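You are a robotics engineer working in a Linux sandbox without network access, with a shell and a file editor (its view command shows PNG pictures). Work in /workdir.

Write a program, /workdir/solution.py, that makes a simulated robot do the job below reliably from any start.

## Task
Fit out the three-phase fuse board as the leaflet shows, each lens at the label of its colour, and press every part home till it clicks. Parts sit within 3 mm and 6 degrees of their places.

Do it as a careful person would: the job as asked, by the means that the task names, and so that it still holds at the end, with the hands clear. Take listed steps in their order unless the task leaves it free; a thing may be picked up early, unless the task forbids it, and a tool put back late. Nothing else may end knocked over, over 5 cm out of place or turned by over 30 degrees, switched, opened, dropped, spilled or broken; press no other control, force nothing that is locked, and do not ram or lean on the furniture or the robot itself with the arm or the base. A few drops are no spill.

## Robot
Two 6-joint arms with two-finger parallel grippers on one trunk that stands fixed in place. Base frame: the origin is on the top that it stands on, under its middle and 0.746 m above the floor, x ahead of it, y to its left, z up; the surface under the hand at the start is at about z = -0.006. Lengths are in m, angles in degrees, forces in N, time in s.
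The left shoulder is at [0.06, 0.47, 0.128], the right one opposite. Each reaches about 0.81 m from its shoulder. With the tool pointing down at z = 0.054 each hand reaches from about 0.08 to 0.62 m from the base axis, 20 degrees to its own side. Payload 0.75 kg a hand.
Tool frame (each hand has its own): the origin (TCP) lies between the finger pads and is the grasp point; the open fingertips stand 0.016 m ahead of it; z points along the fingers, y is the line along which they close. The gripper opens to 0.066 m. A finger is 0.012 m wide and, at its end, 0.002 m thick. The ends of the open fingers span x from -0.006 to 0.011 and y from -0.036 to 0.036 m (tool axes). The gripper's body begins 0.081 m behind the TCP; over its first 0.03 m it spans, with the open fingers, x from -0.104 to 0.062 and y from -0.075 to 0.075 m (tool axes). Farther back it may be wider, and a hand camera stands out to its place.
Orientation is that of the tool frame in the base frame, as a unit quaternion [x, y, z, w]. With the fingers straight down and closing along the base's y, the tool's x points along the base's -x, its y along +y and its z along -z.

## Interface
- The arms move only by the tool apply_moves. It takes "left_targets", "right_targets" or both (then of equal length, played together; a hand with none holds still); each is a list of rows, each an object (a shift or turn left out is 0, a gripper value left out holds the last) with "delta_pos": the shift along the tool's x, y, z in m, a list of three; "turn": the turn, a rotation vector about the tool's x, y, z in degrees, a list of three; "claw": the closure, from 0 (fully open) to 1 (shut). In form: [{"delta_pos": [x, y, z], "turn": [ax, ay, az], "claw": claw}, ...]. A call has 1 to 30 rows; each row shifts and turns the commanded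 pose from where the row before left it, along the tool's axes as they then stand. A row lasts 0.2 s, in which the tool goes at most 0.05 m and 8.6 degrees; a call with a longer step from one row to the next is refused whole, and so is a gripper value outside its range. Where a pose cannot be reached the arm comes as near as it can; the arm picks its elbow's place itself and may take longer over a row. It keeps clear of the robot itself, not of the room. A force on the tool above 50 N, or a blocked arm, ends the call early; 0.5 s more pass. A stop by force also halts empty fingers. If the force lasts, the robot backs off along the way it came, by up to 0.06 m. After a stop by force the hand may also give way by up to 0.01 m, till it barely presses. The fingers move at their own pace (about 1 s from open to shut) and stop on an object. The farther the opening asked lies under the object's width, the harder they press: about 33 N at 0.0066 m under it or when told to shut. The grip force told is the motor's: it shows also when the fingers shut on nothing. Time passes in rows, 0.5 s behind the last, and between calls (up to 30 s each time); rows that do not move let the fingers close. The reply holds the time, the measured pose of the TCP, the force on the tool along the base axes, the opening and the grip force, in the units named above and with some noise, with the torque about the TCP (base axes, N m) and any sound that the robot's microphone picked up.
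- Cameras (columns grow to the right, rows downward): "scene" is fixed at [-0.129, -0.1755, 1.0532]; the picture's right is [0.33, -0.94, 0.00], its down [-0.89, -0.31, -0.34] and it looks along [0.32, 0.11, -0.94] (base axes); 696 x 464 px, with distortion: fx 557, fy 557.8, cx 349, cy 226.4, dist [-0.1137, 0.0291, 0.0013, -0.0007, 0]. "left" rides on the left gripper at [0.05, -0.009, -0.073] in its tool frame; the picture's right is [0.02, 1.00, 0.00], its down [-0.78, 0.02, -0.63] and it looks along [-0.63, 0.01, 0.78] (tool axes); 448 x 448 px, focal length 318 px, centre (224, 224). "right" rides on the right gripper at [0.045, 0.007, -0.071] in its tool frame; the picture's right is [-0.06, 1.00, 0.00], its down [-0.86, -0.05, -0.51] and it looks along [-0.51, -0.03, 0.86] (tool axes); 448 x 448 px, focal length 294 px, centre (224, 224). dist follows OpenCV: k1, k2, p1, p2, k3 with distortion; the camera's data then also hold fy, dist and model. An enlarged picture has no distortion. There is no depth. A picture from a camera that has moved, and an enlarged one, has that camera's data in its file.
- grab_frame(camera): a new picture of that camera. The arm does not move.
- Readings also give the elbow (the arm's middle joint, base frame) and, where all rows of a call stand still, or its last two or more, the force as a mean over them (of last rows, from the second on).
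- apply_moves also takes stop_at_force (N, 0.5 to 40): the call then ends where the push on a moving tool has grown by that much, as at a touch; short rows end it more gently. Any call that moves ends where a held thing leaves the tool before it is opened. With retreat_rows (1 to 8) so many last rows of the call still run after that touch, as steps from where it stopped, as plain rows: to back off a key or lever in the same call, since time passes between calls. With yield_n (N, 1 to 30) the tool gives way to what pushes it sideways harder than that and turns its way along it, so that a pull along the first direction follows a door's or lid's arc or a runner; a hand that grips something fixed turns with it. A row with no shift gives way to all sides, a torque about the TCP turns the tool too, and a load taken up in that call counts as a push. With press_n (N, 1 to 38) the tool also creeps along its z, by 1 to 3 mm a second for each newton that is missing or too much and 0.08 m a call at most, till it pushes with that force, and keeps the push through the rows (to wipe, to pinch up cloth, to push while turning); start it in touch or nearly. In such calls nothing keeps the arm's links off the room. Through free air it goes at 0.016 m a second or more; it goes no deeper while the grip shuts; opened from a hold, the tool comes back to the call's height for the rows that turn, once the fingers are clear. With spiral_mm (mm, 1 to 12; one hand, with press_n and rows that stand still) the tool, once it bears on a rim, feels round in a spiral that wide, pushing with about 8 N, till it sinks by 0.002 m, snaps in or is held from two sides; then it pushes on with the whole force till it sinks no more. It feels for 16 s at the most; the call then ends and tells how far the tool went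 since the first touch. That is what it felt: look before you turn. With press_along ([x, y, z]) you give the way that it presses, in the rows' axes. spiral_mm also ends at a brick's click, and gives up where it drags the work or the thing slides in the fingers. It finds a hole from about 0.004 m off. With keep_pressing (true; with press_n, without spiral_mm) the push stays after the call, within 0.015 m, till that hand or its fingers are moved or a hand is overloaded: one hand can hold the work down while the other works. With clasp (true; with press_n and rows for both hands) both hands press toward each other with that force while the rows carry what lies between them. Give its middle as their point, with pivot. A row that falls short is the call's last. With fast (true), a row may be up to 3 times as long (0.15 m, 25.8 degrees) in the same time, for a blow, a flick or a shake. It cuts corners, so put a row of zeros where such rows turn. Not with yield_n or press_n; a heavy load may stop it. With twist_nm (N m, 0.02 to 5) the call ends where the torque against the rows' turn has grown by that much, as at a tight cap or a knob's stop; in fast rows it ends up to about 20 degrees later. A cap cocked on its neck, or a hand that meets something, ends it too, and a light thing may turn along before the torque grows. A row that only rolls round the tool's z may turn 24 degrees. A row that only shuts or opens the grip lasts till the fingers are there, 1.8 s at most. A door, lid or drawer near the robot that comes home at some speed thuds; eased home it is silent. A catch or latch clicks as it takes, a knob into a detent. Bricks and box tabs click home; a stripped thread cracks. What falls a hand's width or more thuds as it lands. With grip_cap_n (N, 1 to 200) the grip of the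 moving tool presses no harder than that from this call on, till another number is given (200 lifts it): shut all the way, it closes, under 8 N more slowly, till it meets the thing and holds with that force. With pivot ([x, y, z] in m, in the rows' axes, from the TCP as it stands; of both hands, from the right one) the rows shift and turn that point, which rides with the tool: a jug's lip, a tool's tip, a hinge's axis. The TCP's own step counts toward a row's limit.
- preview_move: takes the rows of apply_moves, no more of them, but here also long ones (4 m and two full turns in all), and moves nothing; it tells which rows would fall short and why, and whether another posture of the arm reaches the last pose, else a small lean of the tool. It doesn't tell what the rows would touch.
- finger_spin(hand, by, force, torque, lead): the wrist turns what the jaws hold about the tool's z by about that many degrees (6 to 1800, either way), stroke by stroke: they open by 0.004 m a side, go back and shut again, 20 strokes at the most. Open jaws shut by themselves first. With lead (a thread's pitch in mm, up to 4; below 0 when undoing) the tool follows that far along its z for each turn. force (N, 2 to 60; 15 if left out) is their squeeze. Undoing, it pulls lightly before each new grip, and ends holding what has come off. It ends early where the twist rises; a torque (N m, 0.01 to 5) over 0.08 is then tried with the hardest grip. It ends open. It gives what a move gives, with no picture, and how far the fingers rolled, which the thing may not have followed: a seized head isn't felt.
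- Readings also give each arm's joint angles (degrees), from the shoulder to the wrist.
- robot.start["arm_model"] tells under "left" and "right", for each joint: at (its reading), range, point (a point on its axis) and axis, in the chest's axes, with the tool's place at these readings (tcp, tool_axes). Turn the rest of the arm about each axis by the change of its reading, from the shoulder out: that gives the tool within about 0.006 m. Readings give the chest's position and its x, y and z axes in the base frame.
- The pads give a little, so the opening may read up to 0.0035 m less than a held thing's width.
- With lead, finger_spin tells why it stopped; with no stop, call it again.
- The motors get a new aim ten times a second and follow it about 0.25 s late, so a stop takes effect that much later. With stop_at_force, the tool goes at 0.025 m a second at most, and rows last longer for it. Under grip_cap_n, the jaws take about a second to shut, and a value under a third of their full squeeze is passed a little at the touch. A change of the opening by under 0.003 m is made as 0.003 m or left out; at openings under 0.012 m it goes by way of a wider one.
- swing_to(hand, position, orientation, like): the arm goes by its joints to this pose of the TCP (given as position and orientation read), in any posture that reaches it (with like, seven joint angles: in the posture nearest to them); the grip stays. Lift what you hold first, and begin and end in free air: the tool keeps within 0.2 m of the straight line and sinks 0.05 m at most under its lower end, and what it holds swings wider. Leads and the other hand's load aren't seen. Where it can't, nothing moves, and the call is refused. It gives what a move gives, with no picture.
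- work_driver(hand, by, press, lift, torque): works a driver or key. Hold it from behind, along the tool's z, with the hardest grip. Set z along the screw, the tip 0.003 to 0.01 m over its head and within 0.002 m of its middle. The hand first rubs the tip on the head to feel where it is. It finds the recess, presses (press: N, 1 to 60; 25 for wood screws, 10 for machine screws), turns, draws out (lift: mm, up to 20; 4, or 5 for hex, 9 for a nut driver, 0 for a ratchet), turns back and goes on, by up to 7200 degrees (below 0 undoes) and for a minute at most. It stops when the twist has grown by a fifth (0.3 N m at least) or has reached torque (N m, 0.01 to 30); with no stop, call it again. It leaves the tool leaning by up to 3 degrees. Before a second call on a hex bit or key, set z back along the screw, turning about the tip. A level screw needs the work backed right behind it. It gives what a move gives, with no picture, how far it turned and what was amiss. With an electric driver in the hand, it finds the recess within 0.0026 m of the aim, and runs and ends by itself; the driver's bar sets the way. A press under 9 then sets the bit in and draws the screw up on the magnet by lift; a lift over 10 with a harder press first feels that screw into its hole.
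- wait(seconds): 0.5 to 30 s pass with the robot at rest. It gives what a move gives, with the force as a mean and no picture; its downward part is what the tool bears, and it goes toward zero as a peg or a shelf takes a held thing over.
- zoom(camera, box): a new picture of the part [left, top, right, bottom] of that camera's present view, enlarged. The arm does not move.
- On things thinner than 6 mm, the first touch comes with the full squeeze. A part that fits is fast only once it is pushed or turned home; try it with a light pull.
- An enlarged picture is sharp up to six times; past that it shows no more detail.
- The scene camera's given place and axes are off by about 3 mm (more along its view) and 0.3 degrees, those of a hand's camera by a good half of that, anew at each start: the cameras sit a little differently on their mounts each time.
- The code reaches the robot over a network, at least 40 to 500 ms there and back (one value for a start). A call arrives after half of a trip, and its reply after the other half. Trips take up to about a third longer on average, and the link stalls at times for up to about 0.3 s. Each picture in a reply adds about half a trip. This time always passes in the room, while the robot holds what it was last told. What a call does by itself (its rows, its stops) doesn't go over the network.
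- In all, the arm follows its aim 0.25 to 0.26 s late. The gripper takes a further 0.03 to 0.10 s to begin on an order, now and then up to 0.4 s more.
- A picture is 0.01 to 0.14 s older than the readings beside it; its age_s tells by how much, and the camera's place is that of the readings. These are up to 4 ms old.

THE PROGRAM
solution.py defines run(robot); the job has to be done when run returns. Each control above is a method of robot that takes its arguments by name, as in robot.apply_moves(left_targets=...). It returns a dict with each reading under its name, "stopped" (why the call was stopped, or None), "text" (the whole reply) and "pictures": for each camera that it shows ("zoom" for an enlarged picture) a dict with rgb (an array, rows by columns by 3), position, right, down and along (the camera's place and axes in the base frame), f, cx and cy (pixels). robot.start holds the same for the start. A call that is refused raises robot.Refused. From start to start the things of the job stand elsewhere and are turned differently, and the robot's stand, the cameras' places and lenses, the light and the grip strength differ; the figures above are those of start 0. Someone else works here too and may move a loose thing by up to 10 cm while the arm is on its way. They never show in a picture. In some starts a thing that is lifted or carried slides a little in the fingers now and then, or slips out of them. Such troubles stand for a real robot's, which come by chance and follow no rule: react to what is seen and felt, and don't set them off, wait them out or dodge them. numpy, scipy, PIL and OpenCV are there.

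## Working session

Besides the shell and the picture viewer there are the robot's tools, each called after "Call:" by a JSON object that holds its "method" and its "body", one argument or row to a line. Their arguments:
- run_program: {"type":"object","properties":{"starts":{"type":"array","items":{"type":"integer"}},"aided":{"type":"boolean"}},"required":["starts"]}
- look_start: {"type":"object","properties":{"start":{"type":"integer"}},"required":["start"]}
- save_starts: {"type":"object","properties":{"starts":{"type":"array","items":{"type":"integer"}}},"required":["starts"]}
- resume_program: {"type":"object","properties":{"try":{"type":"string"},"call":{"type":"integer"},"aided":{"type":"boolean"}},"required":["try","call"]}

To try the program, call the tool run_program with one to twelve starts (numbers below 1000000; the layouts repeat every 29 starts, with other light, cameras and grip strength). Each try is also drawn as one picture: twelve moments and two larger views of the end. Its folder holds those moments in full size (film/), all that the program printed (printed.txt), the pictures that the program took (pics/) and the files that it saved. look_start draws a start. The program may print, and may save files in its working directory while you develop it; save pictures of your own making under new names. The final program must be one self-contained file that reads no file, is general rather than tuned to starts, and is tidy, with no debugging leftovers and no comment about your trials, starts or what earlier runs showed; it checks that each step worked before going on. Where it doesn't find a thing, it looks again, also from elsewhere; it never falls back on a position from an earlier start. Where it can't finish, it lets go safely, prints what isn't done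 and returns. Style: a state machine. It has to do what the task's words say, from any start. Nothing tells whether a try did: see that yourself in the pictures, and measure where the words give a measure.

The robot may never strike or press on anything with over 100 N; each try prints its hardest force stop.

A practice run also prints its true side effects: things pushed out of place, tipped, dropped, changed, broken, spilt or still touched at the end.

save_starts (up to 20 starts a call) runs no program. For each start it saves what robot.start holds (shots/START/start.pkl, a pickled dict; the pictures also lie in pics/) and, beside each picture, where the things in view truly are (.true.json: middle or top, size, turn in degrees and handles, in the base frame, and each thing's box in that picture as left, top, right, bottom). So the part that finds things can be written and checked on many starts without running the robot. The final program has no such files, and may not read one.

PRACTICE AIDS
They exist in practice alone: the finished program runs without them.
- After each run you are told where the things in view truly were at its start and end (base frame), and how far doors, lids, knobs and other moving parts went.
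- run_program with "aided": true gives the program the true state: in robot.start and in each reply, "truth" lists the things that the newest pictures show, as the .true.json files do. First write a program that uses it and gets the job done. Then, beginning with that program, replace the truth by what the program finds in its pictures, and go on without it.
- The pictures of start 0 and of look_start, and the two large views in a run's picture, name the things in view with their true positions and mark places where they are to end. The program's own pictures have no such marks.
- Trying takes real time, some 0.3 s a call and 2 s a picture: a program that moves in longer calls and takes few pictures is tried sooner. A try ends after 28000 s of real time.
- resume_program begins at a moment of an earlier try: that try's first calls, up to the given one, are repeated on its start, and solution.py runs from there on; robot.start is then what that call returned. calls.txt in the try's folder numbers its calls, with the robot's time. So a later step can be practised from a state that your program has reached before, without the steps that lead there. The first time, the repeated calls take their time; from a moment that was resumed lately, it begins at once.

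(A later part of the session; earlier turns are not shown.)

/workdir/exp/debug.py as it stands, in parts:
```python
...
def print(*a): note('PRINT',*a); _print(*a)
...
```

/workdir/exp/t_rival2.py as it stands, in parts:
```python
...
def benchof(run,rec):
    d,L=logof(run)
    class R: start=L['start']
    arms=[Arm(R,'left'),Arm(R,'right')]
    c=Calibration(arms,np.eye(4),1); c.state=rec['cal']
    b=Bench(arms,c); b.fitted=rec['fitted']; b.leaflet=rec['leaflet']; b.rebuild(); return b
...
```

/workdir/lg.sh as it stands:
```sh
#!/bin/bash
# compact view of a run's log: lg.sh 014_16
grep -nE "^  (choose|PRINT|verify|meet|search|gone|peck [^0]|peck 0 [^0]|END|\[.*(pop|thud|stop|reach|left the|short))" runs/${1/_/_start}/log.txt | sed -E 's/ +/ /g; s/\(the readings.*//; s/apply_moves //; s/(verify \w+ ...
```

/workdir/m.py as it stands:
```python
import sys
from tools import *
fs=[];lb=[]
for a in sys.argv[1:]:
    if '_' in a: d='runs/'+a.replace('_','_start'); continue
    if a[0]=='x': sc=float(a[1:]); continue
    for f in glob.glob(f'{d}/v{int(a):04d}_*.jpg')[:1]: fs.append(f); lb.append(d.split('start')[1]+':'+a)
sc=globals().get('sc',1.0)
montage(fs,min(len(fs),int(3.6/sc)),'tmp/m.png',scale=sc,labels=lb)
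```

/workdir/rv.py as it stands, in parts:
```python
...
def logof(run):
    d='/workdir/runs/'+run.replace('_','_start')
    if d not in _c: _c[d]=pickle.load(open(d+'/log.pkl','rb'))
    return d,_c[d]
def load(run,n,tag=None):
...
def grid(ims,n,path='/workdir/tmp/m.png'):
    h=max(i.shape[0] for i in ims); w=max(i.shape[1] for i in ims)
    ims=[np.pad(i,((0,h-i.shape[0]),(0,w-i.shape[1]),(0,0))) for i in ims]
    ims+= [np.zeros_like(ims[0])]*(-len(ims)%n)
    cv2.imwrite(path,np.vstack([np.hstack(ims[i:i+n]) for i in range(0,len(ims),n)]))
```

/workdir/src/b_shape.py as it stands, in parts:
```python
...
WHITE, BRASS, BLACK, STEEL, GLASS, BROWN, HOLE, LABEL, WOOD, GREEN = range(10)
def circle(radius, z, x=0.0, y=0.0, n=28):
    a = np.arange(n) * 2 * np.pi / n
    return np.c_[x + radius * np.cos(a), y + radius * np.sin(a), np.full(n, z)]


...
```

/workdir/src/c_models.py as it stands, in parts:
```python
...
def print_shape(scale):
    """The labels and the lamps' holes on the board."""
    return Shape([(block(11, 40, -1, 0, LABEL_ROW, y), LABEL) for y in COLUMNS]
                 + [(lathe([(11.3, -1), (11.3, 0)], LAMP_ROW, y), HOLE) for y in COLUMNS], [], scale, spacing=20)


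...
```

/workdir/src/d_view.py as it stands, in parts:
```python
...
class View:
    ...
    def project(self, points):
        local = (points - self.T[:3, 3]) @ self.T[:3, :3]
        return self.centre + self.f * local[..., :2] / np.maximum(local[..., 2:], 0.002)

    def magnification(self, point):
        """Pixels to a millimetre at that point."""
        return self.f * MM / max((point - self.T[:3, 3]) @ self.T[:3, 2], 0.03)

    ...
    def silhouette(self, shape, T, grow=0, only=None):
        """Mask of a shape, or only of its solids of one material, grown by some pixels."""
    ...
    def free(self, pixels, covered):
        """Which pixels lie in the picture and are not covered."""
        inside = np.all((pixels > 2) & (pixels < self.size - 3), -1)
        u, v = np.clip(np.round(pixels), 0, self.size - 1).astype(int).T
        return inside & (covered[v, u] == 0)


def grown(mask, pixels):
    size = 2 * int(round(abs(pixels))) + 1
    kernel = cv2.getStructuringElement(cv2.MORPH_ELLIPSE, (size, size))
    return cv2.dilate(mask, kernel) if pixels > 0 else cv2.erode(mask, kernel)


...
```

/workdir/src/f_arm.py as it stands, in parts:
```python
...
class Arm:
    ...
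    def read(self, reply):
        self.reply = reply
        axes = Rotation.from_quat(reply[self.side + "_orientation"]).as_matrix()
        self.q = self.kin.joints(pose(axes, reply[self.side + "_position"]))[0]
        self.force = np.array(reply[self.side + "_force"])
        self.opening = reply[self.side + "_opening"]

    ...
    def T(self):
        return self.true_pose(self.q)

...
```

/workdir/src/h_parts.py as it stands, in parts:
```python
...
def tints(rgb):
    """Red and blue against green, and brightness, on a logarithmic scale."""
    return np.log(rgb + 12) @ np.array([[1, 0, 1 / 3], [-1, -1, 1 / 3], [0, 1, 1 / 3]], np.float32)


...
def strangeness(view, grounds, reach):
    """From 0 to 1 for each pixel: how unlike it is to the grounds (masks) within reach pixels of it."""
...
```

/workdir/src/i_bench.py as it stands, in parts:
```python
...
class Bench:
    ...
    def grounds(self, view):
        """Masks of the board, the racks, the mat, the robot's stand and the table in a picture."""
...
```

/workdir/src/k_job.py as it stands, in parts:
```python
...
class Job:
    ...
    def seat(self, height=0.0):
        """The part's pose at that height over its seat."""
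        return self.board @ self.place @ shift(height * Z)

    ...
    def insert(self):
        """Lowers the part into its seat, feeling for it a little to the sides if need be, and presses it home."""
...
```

View /workdir/tmp/m.png

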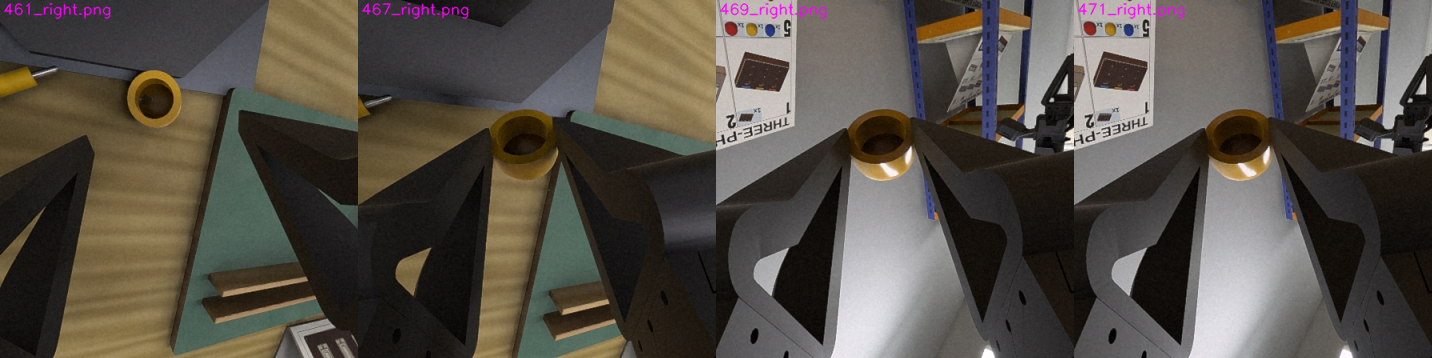

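```bash
cd /workdir && sed -n '112,126p' runs/021_start75/log.txt | cut -c1-200; echo; sed -n '454,486p' runs/021_start78/log.txt | cut -c1-200; echo; ./lg.sh 021_85 | grep -B2 -A1 -E "peck (-1.7|1.2|-0.3 -1.3|-0.3 1.3|-3|2.6)"; cat > exp/t_stuck.py <<'EOF'
import glob,re,collections,numpy as np
out=collections.defaultdict(list)
for f in sorted(glob.glob('/workdir/runs/01[6-8]*/log.txt')+glob.glob('/workdir/runs/02*/log.txt')):
    L=open(f).read().split('\n'); kind=None
    for i,l in enumerate(L):
        if l.startswith('  choose'): kind=l.split()[1]
        if l.startswith('  peck'):
            entry=float(l.split()[-1]); hs=[];j=i+1; snap=False
            while L[j].startswith(('  push','  [')):
                if L[j].startswith('  push'):
                    g=re.findall(r'\[([^\]]*)\]',L[j]); hs.append((float(L[j].split()[1]),float(g[1].split()[2]),np.hypot(*map(float,g[1].split()[:2]))))
                elif 'snap' in L[j]: snap=True
                j+=1
            entered='STATE verify' in L[j]
            hard=[hs[k-1][1] for k in range(1,len(hs)) if hs[k][0]>8.5]
            out[kind].append((round(entry-hard[0],1) if hard and entered else None,round(entry-hs[-1][1],1),entered,snap,f.split('/')[-2],i,round(max(h[2] for h in hs),1)))
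for k,v in out.items():
    print(k,len(v))
    print('  depth at first hard push',sorted((x[0],x[3],x[4][1:3]+'_'+x[4][9:]) for x in v if x[0] is not None)[:14])
    print('  depth when refused',sorted(x[1] for x in v if not x[2]))
    print('  side',sorted((x[6],x[3]) for x in v)[-10:])
EOF
python3 exp/t_stuck.py | sed 's/np.float64//g'
```

```text
  board 0.94 1081.8 [1.1 1.2 -1.6] [0.13 -0.19 0.16]
  verify base True 0.96
110 t209 STATE choose
  choose base 2 27.8 left [0.20 0.39 0.02] tilt 1.15 y(-20,11)p41 lean 41.1
110 t209 STATE approach
  refit 1 220.1 0.86 [-0.08 0.52 -0.29] [-0.06 0.71 0.51] 0.48
112 t213 STATE grasp
  pre [0.4 -0.0 -20.4]
  [ 115 apply_moves ['stopped in row 4 (left hand): the force on the tool passed its limit at 56 N (the readings are from after the stop); the commanded pose is now the measured one']
  PRINT grasp: the left arm was stopped
115 t219 STATE recover
119 t225 STATE choose
  choose base 2 31.1 left [0.20 0.39 0.02] tilt 0.45 y(-20,11)p32 lean 32.0
119 t225 STATE approach
  refit 1 234.0 0.77 [-0.6 -1.3 0.0] [-0.80 0.47 0.09] 0.62

  choose lens 1 33.2 right [0.22 -0.49 0.01] tilt 0.98 y(0,7)p10 lean 9.86
413 t577 STATE approach
  refit 1 63.4 1 [-0.28 -0.30 -0.42] [-0.09 -0.06 -0.07] 1.2
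415 t579 STATE grasp
  pre [-0.2 0.2 -21.4]
  [ 418 apply_moves ["right hand out of reach, approached as far as the arm can: row 3 (row 3: the arm would meet the robot's body; short by 0.005 m and 0.0 degrees)"]
  PRINT grasp: the right arm was stopped
418 t583 STATE recover
422 t588 STATE choose
  choose lens 1 23.2 right [0.22 -0.49 0.01] tilt 1 y(0,11)p0 lean 1
422 t588 STATE approach
  refit 0.98 64.3 1 [0.13 0.88 0.11] [0.4 -2.0 0.0] 0.35
424 t590 STATE grasp
  [ 426 apply_moves ["right hand out of reach, approached as far as the arm can: row 3 (row 3: the arm would meet the robot's body; short by 0.005 m and 0.0 degrees)"]
  PRINT grasp: the right arm was stopped
426 t592 STATE recover
430 t597 STATE choose
  choose lens 1 42.9 right [0.22 -0.48 0.01] tilt 1.41 y(0,8)p30 lean 29.7
430 t597 STATE approach
  refit 0.99 63.2 1 [0.9 1.1 -0.1] [-0.21 0.67 -0.00] 1.79
432 t601 STATE grasp
  pre [-0.8 -1.0 -20.3]
  at [-0.8 -0.6 -10.7] [0.11 0.12 -0.05] [2.0 13.6 46.7]
  [ 436 apply_moves ['stopped in row 1 (right hand): the force on the tool passed its limit at 55 N (the readings are from after the stop); the commanded pose is now the measured one']
437 t607 STATE search
  search [0.22 -0.50 0.01] 1 3.44
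  recognise lens 0.64 1 64.5 1 [0.22 -0.48 0.01]
  recognise lens 0.19 0.05 -74.4 1 [0.19 -0.63 0.01]
  recognise lens 98.7 0.21 -46.9 1 [0.21 -0.59 0.01]
  recognise carrier 7.29 0.25 -39.1 1 [0.37 -0.40 0.05]
  recognise carrier 1.01 0.16 -82.9 1 [0.25 -0.67 0.01]
445 t611 STATE choose
  choose lens 1 6.2 right [0.22 -0.49 0.02] tilt 0.64 y(0,11)p15 lean 15.2

145: choose base 0 0 left [0.32 0.09 0.06] tilt 0.8 y(0,12)p0 lean 0.8
163: peck -0.3 0
170: peck -1.7 0
176: peck 1.2 0
185: verify base True 0.97
--
220: choose lamp 1 0.58 right [0.38 -0.19 0.03] tilt 0.55 y(0,6)p10 lean 9.45
239: peck -0.3 0
246: peck -1.7 0
261: verify lamp True 0.92
--
384: choose carrier 0 1.83 left [0.16 0.23 0.01] tilt 43.0 y(0,16)p0 lean 43.0
402: peck -0.3 0
410: peck -1.7 0
417: peck 1.2 0
423: peck -0.3 -1.3
435: verify carrier True 0.72
base 161
  depth at first hard push [(3.1, True, '17_57'), (5.9, False, '20_77'), (6.1, True, '17_61'), (6.2, True, '18_65'), (6.2, True, '21_80'), (6.4, True, '16_40'), (6.4, True, '16_7'), (6.4, True, '17_60'), (6.4, True, '21_85'), (6.4, True, '21_87'), (6.5, True, '16_41'), (6.5, True, '16_45'), (6.5, True, '17_56'), (6.5, True, '17_60')]
  depth when refused [-0.8, -0.8, -0.7, -0.6, -0.6, -0.6, -0.6, -0.5, -0.5, -0.5, -0.5, -0.5, -0.5, -0.4, -0.4, -0.4, -0.4, -0.4, -0.4, -0.3, -0.3, -0.3, -0.3, -0.2, -0.2, -0.2, -0.2, -0.2, -0.2, -0.2, -0.2, -0.1, -0.1, -0.1, -0.0, 0.1, 0.1]
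  side [((2.4), False), ((2.6), False), ((2.6), False), ((3.0), True), ((3.1), True), ((3.1), True), ((3.3), True), ((3.6), True), ((3.8), True), ((3.9), True)]
lamp 130
  depth at first hard push [(3.0, False, '21_82'), (3.1, True, '20_77'), (3.2, False, '20_77'), (3.3, False, '17_54'), (3.3, True, '18_63'), (3.5, True, '21_77'), (3.6, False, '21_83'), (3.9, False, '17_53'), (13.0, False, '17_52'), (18.7, False, '16_42'), (19.2, True, '16_7'), (19.3, True, '16_7'), (19.3, True, '21_84'), (19.5, False, '17_61')]
  depth when refused [-1.0, -0.7, -0.7, -0.2, 1.7, 1.9]
  side [((2.3), True), ((2.6), True), ((3.6), True), ((4.2), False), ((4.5), False), ((4.6), False), ((4.8), True), ((7.8), False), ((9.7), False), ((15.5), False)]
carrier 145
  depth at first hard push [(3.0, True, '16_42'), (3.0, True, '16_49'), (3.0, True, '17_51'), (3.0, True, '17_59'), (3.0, True, '17_59'), (3.1, True, '16_43'), (3.1, True, '17_55'), (3.1, True, '17_56'), (3.1, True, '18_63'), (3.1, True, '21_75'), (3.1, True, '21_78'), (3.2, True, '16_48'), (3.2, True, '17_46'), (3.2, True, '17_54')]
  depth when refused [-2.6, -2.0, -1.7, -1.6, -1.4, -1.1, -1.1, -1.1, -1.1, -1.0, -1.0, -1.0, -1.0, -0.8, -0.8, -0.8, -0.8, -0.8, -0.7, -0.7, -0.3, -0.3, -0.2, 2.0, 2.8]
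  side [((2.3), False), ((2.4), False), ((2.4), False), ((2.4), True), ((2.5), False), ((2.5), True), ((2.7), False), ((2.9), False), ((2.9), False), ((3.0), True)]
lens 132
  depth at first hard push [(3.5, False, '17_61'), (3.5, True, '16_50'), (3.5, True, '16_7'), (3.5, True, '17_56'), (3.6, True, '17_56'), (3.6, True, '17_57'), (3.6, True, '21_75'), (3.7, False, '17_60'), (3.8, True, '16_41'), (3.8, True, '16_7'), (3.8, True, '21_81'), (3.9, True, '17_60'), (3.9, True, '17_61'), (3.9, True, '21_77')]
  depth when refused [-2.6, -2.4, -2.2, -2.2, -2.0, -2.0, -1.9, -1.9, -1.8, -1.4, -0.8, -0.5, -0.5]
  side [((2.3), True), ((2.3), True), ((2.6), True), ((2.8), False), ((2.8), False), ((2.8), False), ((4.0), False), ((4.2), False), ((4.4), False), ((7.7), False)]
```

```bash
cd /workdir && python3 - <<'EOF'
import re,glob
for f in ['021_start82','020_start77','017_start54','018_start63','021_start77','017_start53','017_start52']:
    L=open(f'runs/{f}/log.txt').read().split('\n'); kind=None
    for i,l in enumerate(L):
        if l.startswith('  choose'): kind=l.split()[1]
        if l.startswith('  hover'): hov=l
        if l.startswith('  peck') and kind=='lamp':
            j=i+1; hs=[]
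            while L[j].startswith(('  push','  [')):
                if L[j].startswith('  push'):
                    g=re.findall(r'\[([^\]]*)\]',L[j]); hs.append((float(L[j].split()[1]),g[1],g[0]))
                j+=1
            if any(h[0]>8.5 and float(p[1].split()[2])>9 for p,h in zip(hs,hs[1:])):
                print(f,hov,l); print('   ',' | '.join(f'{h[0]:.0f} [{h[1]}] F{h[2].split()[2]}' for h in hs))
EOF
python3 m.py 021_75 112 121 021_78 415 432 447; sed -n '126,132p' runs/021_start75/log.txt | cut -c1-200
```

```text
021_start82   hover right [62 48 40 -14 76 -147] lean 18.1   peck -0.3 0 [-0.8 0.9 25.3] 23.1
    0 [-0.8 0.8 20.3] F0.1 | 0 [-0.5 -0.3 20.1] F-1.2 | 11 [5.0 -0.9 16.1] F0.0 | 11 [5.5 -0.8 13.9] F10.7 | 11 [5.3 -0.7 13.7] F20.2 | 22 [6.2 -0.5 12.8] F25.1 | 32 [7.5 -0.3 10.9] F26.0 | 32 [9.0 -0.1 8.0] F30.4 | 32 [9.5 0.1 7.4] F33.0 | 33 [9.7 0.3 7.0] F31.9
020_start77   hover right [56 38 56 -2 87 -150] lean 0.32   peck -0.3 0 [-1.4 -0.9 25.8] 23.6
    0 [-1.0 0.5 23.0] F3.6 | 0 [-1.7 0.6 21.4] F3.5 | 0 [-1.6 0.4 20.5] F4.4 | 11 [-1.7 0.5 11.0] F3.3 | 11 [-1.3 0.5 2.2] F6.3 | 11 [-1.6 0.3 1.4] F9.6
020_start77   hover right [58 8 106 -24 42 -134] lean 29.9   peck -1.7 0 [-0.4 0.2 26.2] 23.6
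    0 [-1.0 0.3 23.2] F2.7 | 0 [-1.3 -0.4 21.6] F5.8 | 0 [-2.3 0.3 20.4] F4.4 | 11 [4.5 0.8 10.8] F8.5 | 11 [3.6 1.2 6.8] F19.3 | 11 [2.5 0.9 2.2] F15.3 | 11 [1.1 0.7 0.2] F12.7 | 22 [1.2 0.7 -0.1] F20.2 | 33 [1.5 0.4 -0.6] F26.3 | 33 [1.6 0.3 -0.7] F26.6
017_start54   hover right [58 25 83 -17 45 -148] lean 29.7   peck -0.3 0 [0.9 0.5 22.1] 23.3
    0 [0.0 0.2 20.4] F0.3 | 0 [-0.2 0.2 20.0] F1.6 | 11 [3.9 -0.0 9.9] F11.7 | 11 [3.8 0.1 9.6] F15.9 | 22 [4.5 0.1 8.5] F20.3
018_start63   hover right [46 28 72 -1 81 110] lean 1.41   peck -0.3 0 [0.1 -0.4 24.2] 23.1
    0 [-0.4 -0.4 22.3] F2.6 | 0 [-0.9 -0.0 20.9] F3.1 | 0 [-0.8 -0.1 19.8] F3.3 | 11 [-0.7 -0.1 11.5] F3.7 | 11 [-0.6 0.1 1.7] F12.8 | 22 [-0.71 0.44 0.39] F16.2
021_start77   hover left [-56 35 60 1 81 -53] lean 1.29   peck -0.3 0 [0.0 1.1 24.7] 23.4
    0 [-1.1 -0.1 20.9] F2.2 | 0 [-0.4 -0.3 19.9] F1.9 | 11 [-1.3 0.2 16.6] F3.3 | 11 [-1.3 0.5 2.4] F11.0 | 11 [-0.9 0.0 1.6] F9.1
017_start53   hover right [61 45 46 -13 70 -148] lean 19.9   peck -0.3 0 [-0.4 0.0 24.3] 23.1
    0 [0.4 0.2 20.2] F1.7 | 0 [0.3 -0.3 19.2] F5.6 | 11 [6.3 0.3 9.1] F4.8 | 11 [6.0 0.6 8.7] F10.5 | 22 [7.8 -0.1 -2.3] F14.2
017_start52   hover right [54 44 47 12 70 134] lean 22.6   peck -0.3 0 [-0.4 0.4 25.0] 23.3
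    0 [0.6 0.3 20.1] F-0.8 | 0 [-0.7 1.2 11.5] F2.6 | 0 [-0.7 0.9 10.3] F0.7 | 11 [0.8 -0.7 5.3] F3.7 | 11 [1.0 -0.7 5.3] F11.4 | 22 [0.8 -0.9 5.4] F20.5 | 33 [0.7 -1.0 5.7] F27.8
  refit 1 234.0 0.77 [-0.6 -1.3 0.0] [-0.80 0.47 0.09] 0.62
121 t228 STATE grasp
  pre [-0.6 -0.7 -20.3]
  at [-0.1 -0.4 -2.8] [-0.02 -0.10 0.45] [3.3 1.0 13.2]
  closed 42.0 42.1
126 t238 STATE route
  hold 0.97 [-0.10 -0.56 0.63] [0.25 0.12 -0.47] -0.08
```

View /workdir/tmp/m.png

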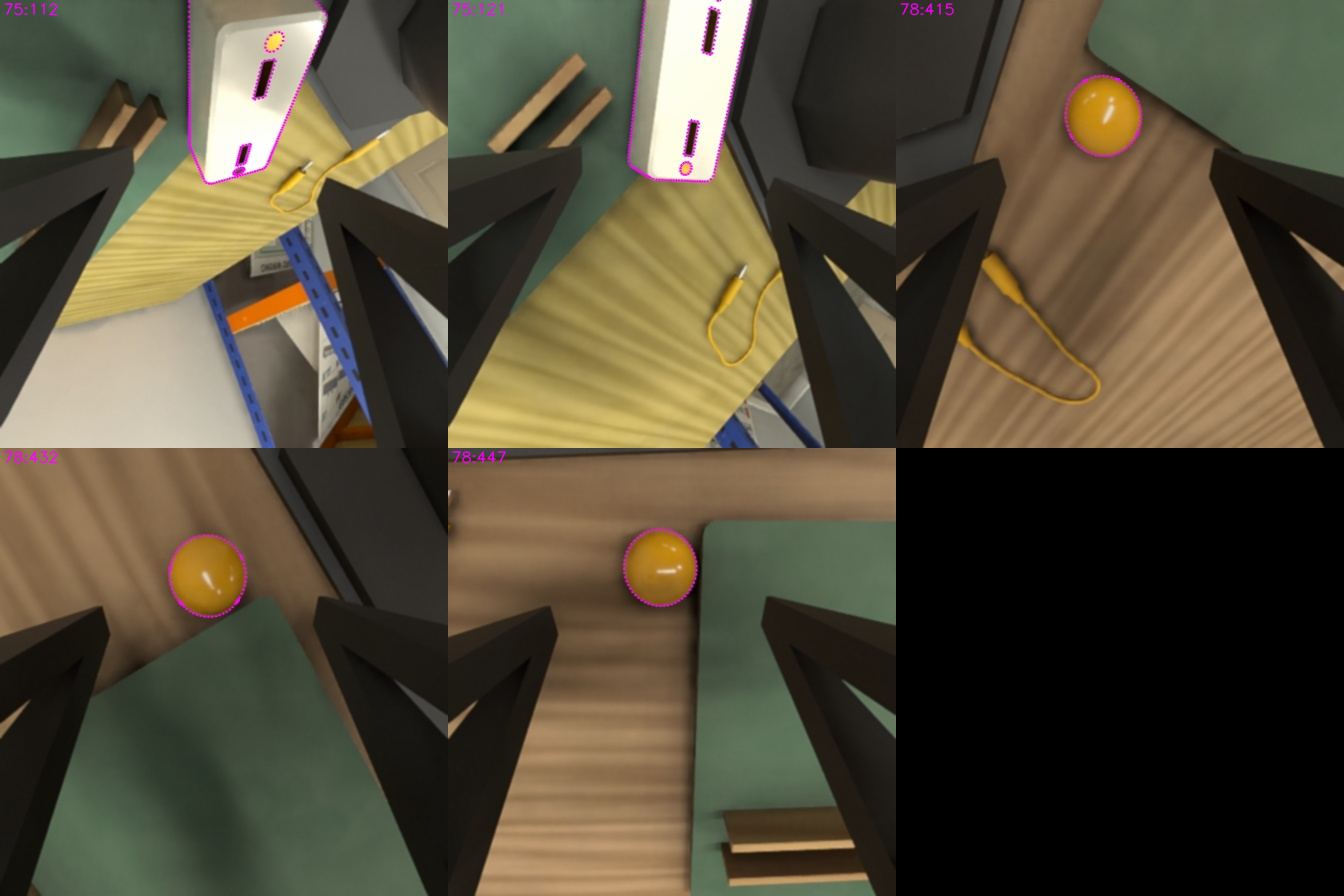

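```bash
cd /workdir && grep -n "def close_on" -A16 src/k_job.py; grep -n "def route" -A12 src/k_job.py; grep -n "def push" -A34 src/k_job.py; grep -n "def measure_hold" -A32 src/k_job.py; grep -n "def scan" -A46 src/i_bench.py
```

```text
322:    def close_on(self, arm, T, width):
323-        """Moves the open fingers round the part and shuts them; returns whether they hold it as planned."""
324-        self.move(arm, T @ shift(-0.032 * Z), opening=width + CLEARANCE, learn=True)
325-        self.move(arm, T @ shift(-0.02 * Z), learn=True)
326-        note('pre', (inv(T) @ arm.T)[:3, 3] / MM)  #D
327-        self.move(arm, T, pace=0.007)
328-        note('at', (inv(T) @ arm.T)[:3, 3] / MM, rotvec(inv(T) @ arm.T), arm.force)  #D
329-        if norm(difference(T, arm.T)[:3]) > 0.006:
330-            return False
331-        arm.send(opening=0, rest=2)
332-        note('closed', arm.opening / MM, width / MM)  #D
333-        return -0.004 < arm.opening - width < 0.002
334-
335-    def grasp(self):
336-        """Takes the part and lifts it."""
337-        arm = self.arm
338-        if not self.close_on(arm, shift(-self.sunk * Z) @ self.part.T @ self.hold, self.width):
347:    def route(self):
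348-        """Decides by how the part is held whether it goes to its seat, to the table or to the other hand."""
349-        self.measure_hold()
350-        fit, put, give = self.routes.next_steps(self.part, self.column, self.arm, self.hold, self.width)
351-        note('route', fit[0], put[0], give[0])  #D
352-        self.place, self.placement, self.meeting = self.bench.seat(self.part.kind, self.column) @ fit[1], put[1:], give[1:]
353-        return (self.align, self.set_down, self.hand_over)[np.argmin([fit[0] + 1000 * (self.tries >= 3), put[0], give[0]])]
354-
355-    def set_down(self):
356-        """Puts the part on the table, to take it anew."""
357-        arm, (release, rest) = self.arm, self.placement
358-        note('set down', release[:3, 3], angle(release[:3, 2], Z), lean(release @ self.hold))  #D
359-        self.reach(arm, shift(0.03 * Z) @ release @ self.hold)
433:    def push(self, aside, rim, hardest):
434-        """Goes down in small steps, pressing harder where the part resists, until it clicks or the force is the hardest.
435-
436-        Returns False, without having pressed hard, if the part stops above the height rim.
437-        """
438-        arm, latched, force, stuck = self.arm, self.latched(), 0, False
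439-        for _ in range(25):
440-            before = self.height()
441-            if before < rim - 0.002:
442-                aside = shift((arm.T @ inv(self.hold) - self.seat(before))[:3, 3] * [0.7, 0.7, 0])
443-            step = 0.0015 if stuck else 0.003 if before > rim else np.clip(before + 0.001, 0.003, 0.007)
444-            strain = arm.strain(-force * Z, self.seat()[:3, 3])
445-            if not arm.line(aside @ self.seat(before - step) @ self.hold, strain=strain):
446-                return self.height() < rim
447-            note('push', force, arm.force, (inv(self.seat()) @ arm.T @ inv(self.hold))[:3, 3] / MM, rotvec(inv(self.seat()) @ arm.T @ inv(self.hold)))  #D
448-            stuck = before - self.height() < 0.0012
449-            if self.latched() > latched or norm(arm.force) > 43 or force >= hardest:
450-                break
451-            if self.height() > rim:
452-                if stuck and force >= 8:
453-                    return False
454-                force += 4 * stuck
455-            elif stuck or self.height() < 0.002:
456-                force = min(force + np.clip(0.5 * (45 - norm(arm.force)), 2, 11), hardest)
457-        overrun = max(before - step - self.height(), 0)
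458-        ease = arm.joints(shift(-overrun * Z) @ arm.T)[0] - arm.q - strain * max(1 - 6 / max(force, 1), 0)
459-        arm.send([arm.aim + ease / 2, arm.aim + ease])
460-        return True
461-
462-    def verify(self):
463-        """Checks in a picture that the part sits in its seat, and that it has clicked and stayed fast."""
464-        bench, part = self.bench, self.part
465-        part.T = self.seat()
466-        view = self.arm.look()
467-        fingers, view.covered = view.covered, view.covered | view.silhouette(Shape(*showing(part.kind), bench.scale), part.T, 8)
114:    def measure_hold(self):
115-        """Finds how the part sits in the fingers; returns the picture, with the part as covered.
116-
117-        It can have shifted along the pads, turned about the line on which they close and rocked a little on their tips.
118-        """
119-        self.check_grip()
120-        arm, shape, kind = self.arm, self.routes.shape, self.part.kind
121-        view = arm.look()
122-        pads, axes = arm.T @ shift(PAD), np.kron(np.eye(2), arm.T[:3, :3])
123-        slide = shift(-PAD) @ inv(self.hold) @ self.planned_hold @ shift(PAD)
124-
125-        def sighting(spread, pitch=0, x=0, z=0):
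126-            further = pose(rot((rotvec(slide)[1] + pitch) * Y), slide[:3, 3] * [1, 0, 1] + [x * MM, 0, z * MM])
127-            T = pads @ further @ shift(-PAD) @ inv(self.planned_hold)
128-            rocking = [3, 1.5 * spread, 2] if kind in ROUND else [5, 2.5 * spread, 1]
129-            prior = certainty(np.array([spread, 0.35, spread]) * MM, rocking)
130-            at_pads = axes.T @ lever(pads[:3, 3] - T[:3, 3])
131-            return Sighting(kind, shape, T, view, at_pads.T @ prior @ at_pads)
132-
133-        best = sighting(2.5 if self.hold is self.planned_hold else 0.6)
134-        for enough, gain, pitches, shifts in ((0.95, 0, (0,), ((0, 0), (1.6, 1.3), (-1.6, -1.3))),
135-                                              (0.85, 0.55, (-24, -12, 0, 12, 24), ((0, 0), (-5, 0), (5, 0), (0, 5), (0, -4)))):
136-            if best.score < enough:
137-                slid = max((sighting(2.5, pitch, x, z) for pitch in pitches for x, z in shifts), key=lambda each: each.score)
138-                best = slid if slid.score > best.score + max(0.03, gain * (1 - best.score)) else best
139-        note('hold', best.score, (shift(-PAD) @ inv(arm.T) @ best.T @ self.planned_hold @ shift(PAD))[:3, 3] / MM, rotvec(inv(arm.T) @ best.T @ self.planned_hold), (arm.opening - self.width) / MM); self.dbg = [(shape, best.T)]  #D
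140-        if best.score < 0.55:
141-            show(view, self.dbg, 'badhold')  #D
142-            raise Mishap(f"the {NAMES[kind]} cannot be made out in the fingers")
143-        if self.hold is self.planned_hold: show(view, self.dbg, 'hold')  #D
144-        self.hold, self.part.T = inv(best.T) @ arm.T, best.T
145-        view.covered |= view.silhouette(shape, best.T, 5)
146-        return view
116:    def scan(self, view, focus):
117-        """Brings the loose parts round focus up to date from a picture, and from enlargements of what stands out in it."""
118-        size = view.magnification(focus)
119-        view.strange = strangeness(view, self.grounds(view), 10)
120-        view.strange[np.max([view.silhouette(*card, 3) for card in self.cards], 0) > 0] = 0
121-        everywhere = np.moveaxis(np.mgrid[:view.size[1], :view.size[0]][::-1], 0, -1)
122-        unexplained = view.strange * (norm(view.on_level(everywhere, focus[2]) - focus) < 0.22)
123-        unexplained[view.silhouette(print_shape(self.scale), self.T, 3 * size) > 0] = 0
124-        for kind, column in self.fitted:
125-            unexplained[view.silhouette(self.shapes[kind], self.T @ self.seat(kind, column), 6 * size) > 0] = 0
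126-        for part in list(self.parts):
127-            mask = view.silhouette(self.shapes[part.kind], part.T)
128-            near = norm(self.middle(part) - focus) < 0.15
129-            if near and mask.sum() > 500 * size ** 2 and not (mask & view.covered).any() and view.strange[mask > 0].mean() < 0.25:
130-                note('gone', part.kind, self.middle(part), view.strange[mask > 0].mean())  #D
131-                self.forget(part)
132-            else:
133-                unexplained[grown(mask, 6 * size) > 0] = 0
134-        show(view, self.clutter() + [(self.kit, self.T)], 'scan', unexplained)  #D
135-        in_view = view.free(view.project(self.PLACES), grown(view.covered, 25 * size))
136-        nearness = np.exp(-(norm(self.PLACES - focus) / 0.22) ** 6)
137-        self.doubt = self.doubt * (1 - nearness * np.where(in_view, 0.93, 0.3))
138-        for _ in range(14):
139-            blurred = cv2.GaussianBlur(unexplained, (0, 0), 6 * size)
140-            v, u = np.unravel_index(blurred.argmax(), blurred.shape)
141-            if blurred[v, u] < 0.55:
142-                break
143-            ray = view.on_level([u, v], self.table[2, 3] + np.arange(0.12, 0.009, -0.002)[:, None])
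144-            place = ray[np.argmax(ray[:, 2] < self.fixed.height(ray) + 0.014)]
145-            half = min(0.06 / MM * view.magnification(place), 150)
146-            middle = np.clip([u, v], half + 1, view.size - half - 2)
147-            close = view.arm.look([*(middle - half), *(middle + half)])
148-            close.strange = sample(view.strange, view.project(view.T[:3, 3] + close.rays(everywhere)))
149-            part = self.recognise(close, place)
150-            cv2.circle(unexplained, (int(u), int(v)), int((10 if part else 22) * size), 0, -1)
151-            if part:
152-                self.add(part)
153-                unexplained[view.silhouette(self.shapes[part.kind], part.T, 5 * size) > 0] = 0
154-            else:
155-                self.oddities.append(place)
156-                self.suspect(place, 0.03, 8 * 0.35 ** np.sum(norm(np.array(self.oddities) - place) < 0.04))
```

```bash
cd /workdir && cat > exp/t_dark.py <<'EOF'
import sys; sys.path.insert(0,'/workdir'); sys.path.insert(0,'/workdir/exp')
from t_rival2 import *
def contrast(view, mask, reach):
    """From 0 to 1 for each pixel: how much darker or lighter it is than a ground (mask) round it."""
    light = tints(view.rgb)[..., 2]
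    weight = ((mask > 0) & (view.covered == 0)).astype(np.float32)
    usual = weight
    for _ in range(4):
        off = np.abs(light - cv2.GaussianBlur(light * usual, (0, 0), reach) / (cv2.GaussianBlur(usual, (0, 0), reach) + 1e-6))
        usual = weight / (1 + (off / 0.1) ** 2)
    return np.clip((off - 0.12) / 0.12, 0, 1) * weight
run='021_83'; d,L=logof(run); ims=[]
lamp=np.array([0.386,0.05,0.064])
for rec in L['views']:
    if rec['tag']!='scan' or rec['n']<190: continue
    v,rec=load(run,rec['n'],'scan'); p=v.project(lamp)
    if not v.free(p[None],v.covered)[0]: continue
    b=benchof(run,rec); size=v.magnification(lamp); g=b.grounds(v)
    s=strangeness(v,g,10)
    top=v.silhouette(b.board,b.T,-3*size,only=BROWN)
    for k,c in b.fitted: top[v.silhouette(b.shapes[k],b.T@b.seat(k,c),4*size)>0]=0
    c=contrast(v,top,20*size)
    u=np.maximum(s,c); u[v.silhouette(print_shape(b.scale),b.T,3*size)>0]=0
    for k,cc in b.fitted: u[v.silhouette(b.shapes[k],b.T@b.seat(k,cc),6*size)>0]=0
    bl=cv2.GaussianBlur(u,(0,0),6*size); m=np.zeros_like(top); cv2.circle(m,tuple(p.astype(int).tolist()),int(20*size),1,-1)
    print(rec['n'],size,bl[m>0].max(),(bl*(grown(m,15*size)==0)*top).max())
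    c0=np.clip(p,100,348).astype(int); sl=np.s_[c0[1]-100:c0[1]+100,c0[0]-100:c0[0]+100]
    ims+=[np.hstack([v.raw[sl][...,::-1],(np.dstack([s,c,u])[sl]*255).astype(np.uint8)])]
grid(ims,3)
EOF
python3 exp/t_dark.py
```

```text
194 1.0891650394030288 0.60417444 0.54803425
254 1.2011561618682371 0.7698484 0.25657544
262 1.118599661121058 0.7591006 0.5501415
270 1.0144259669951974 0.8371777 0.64140594
```

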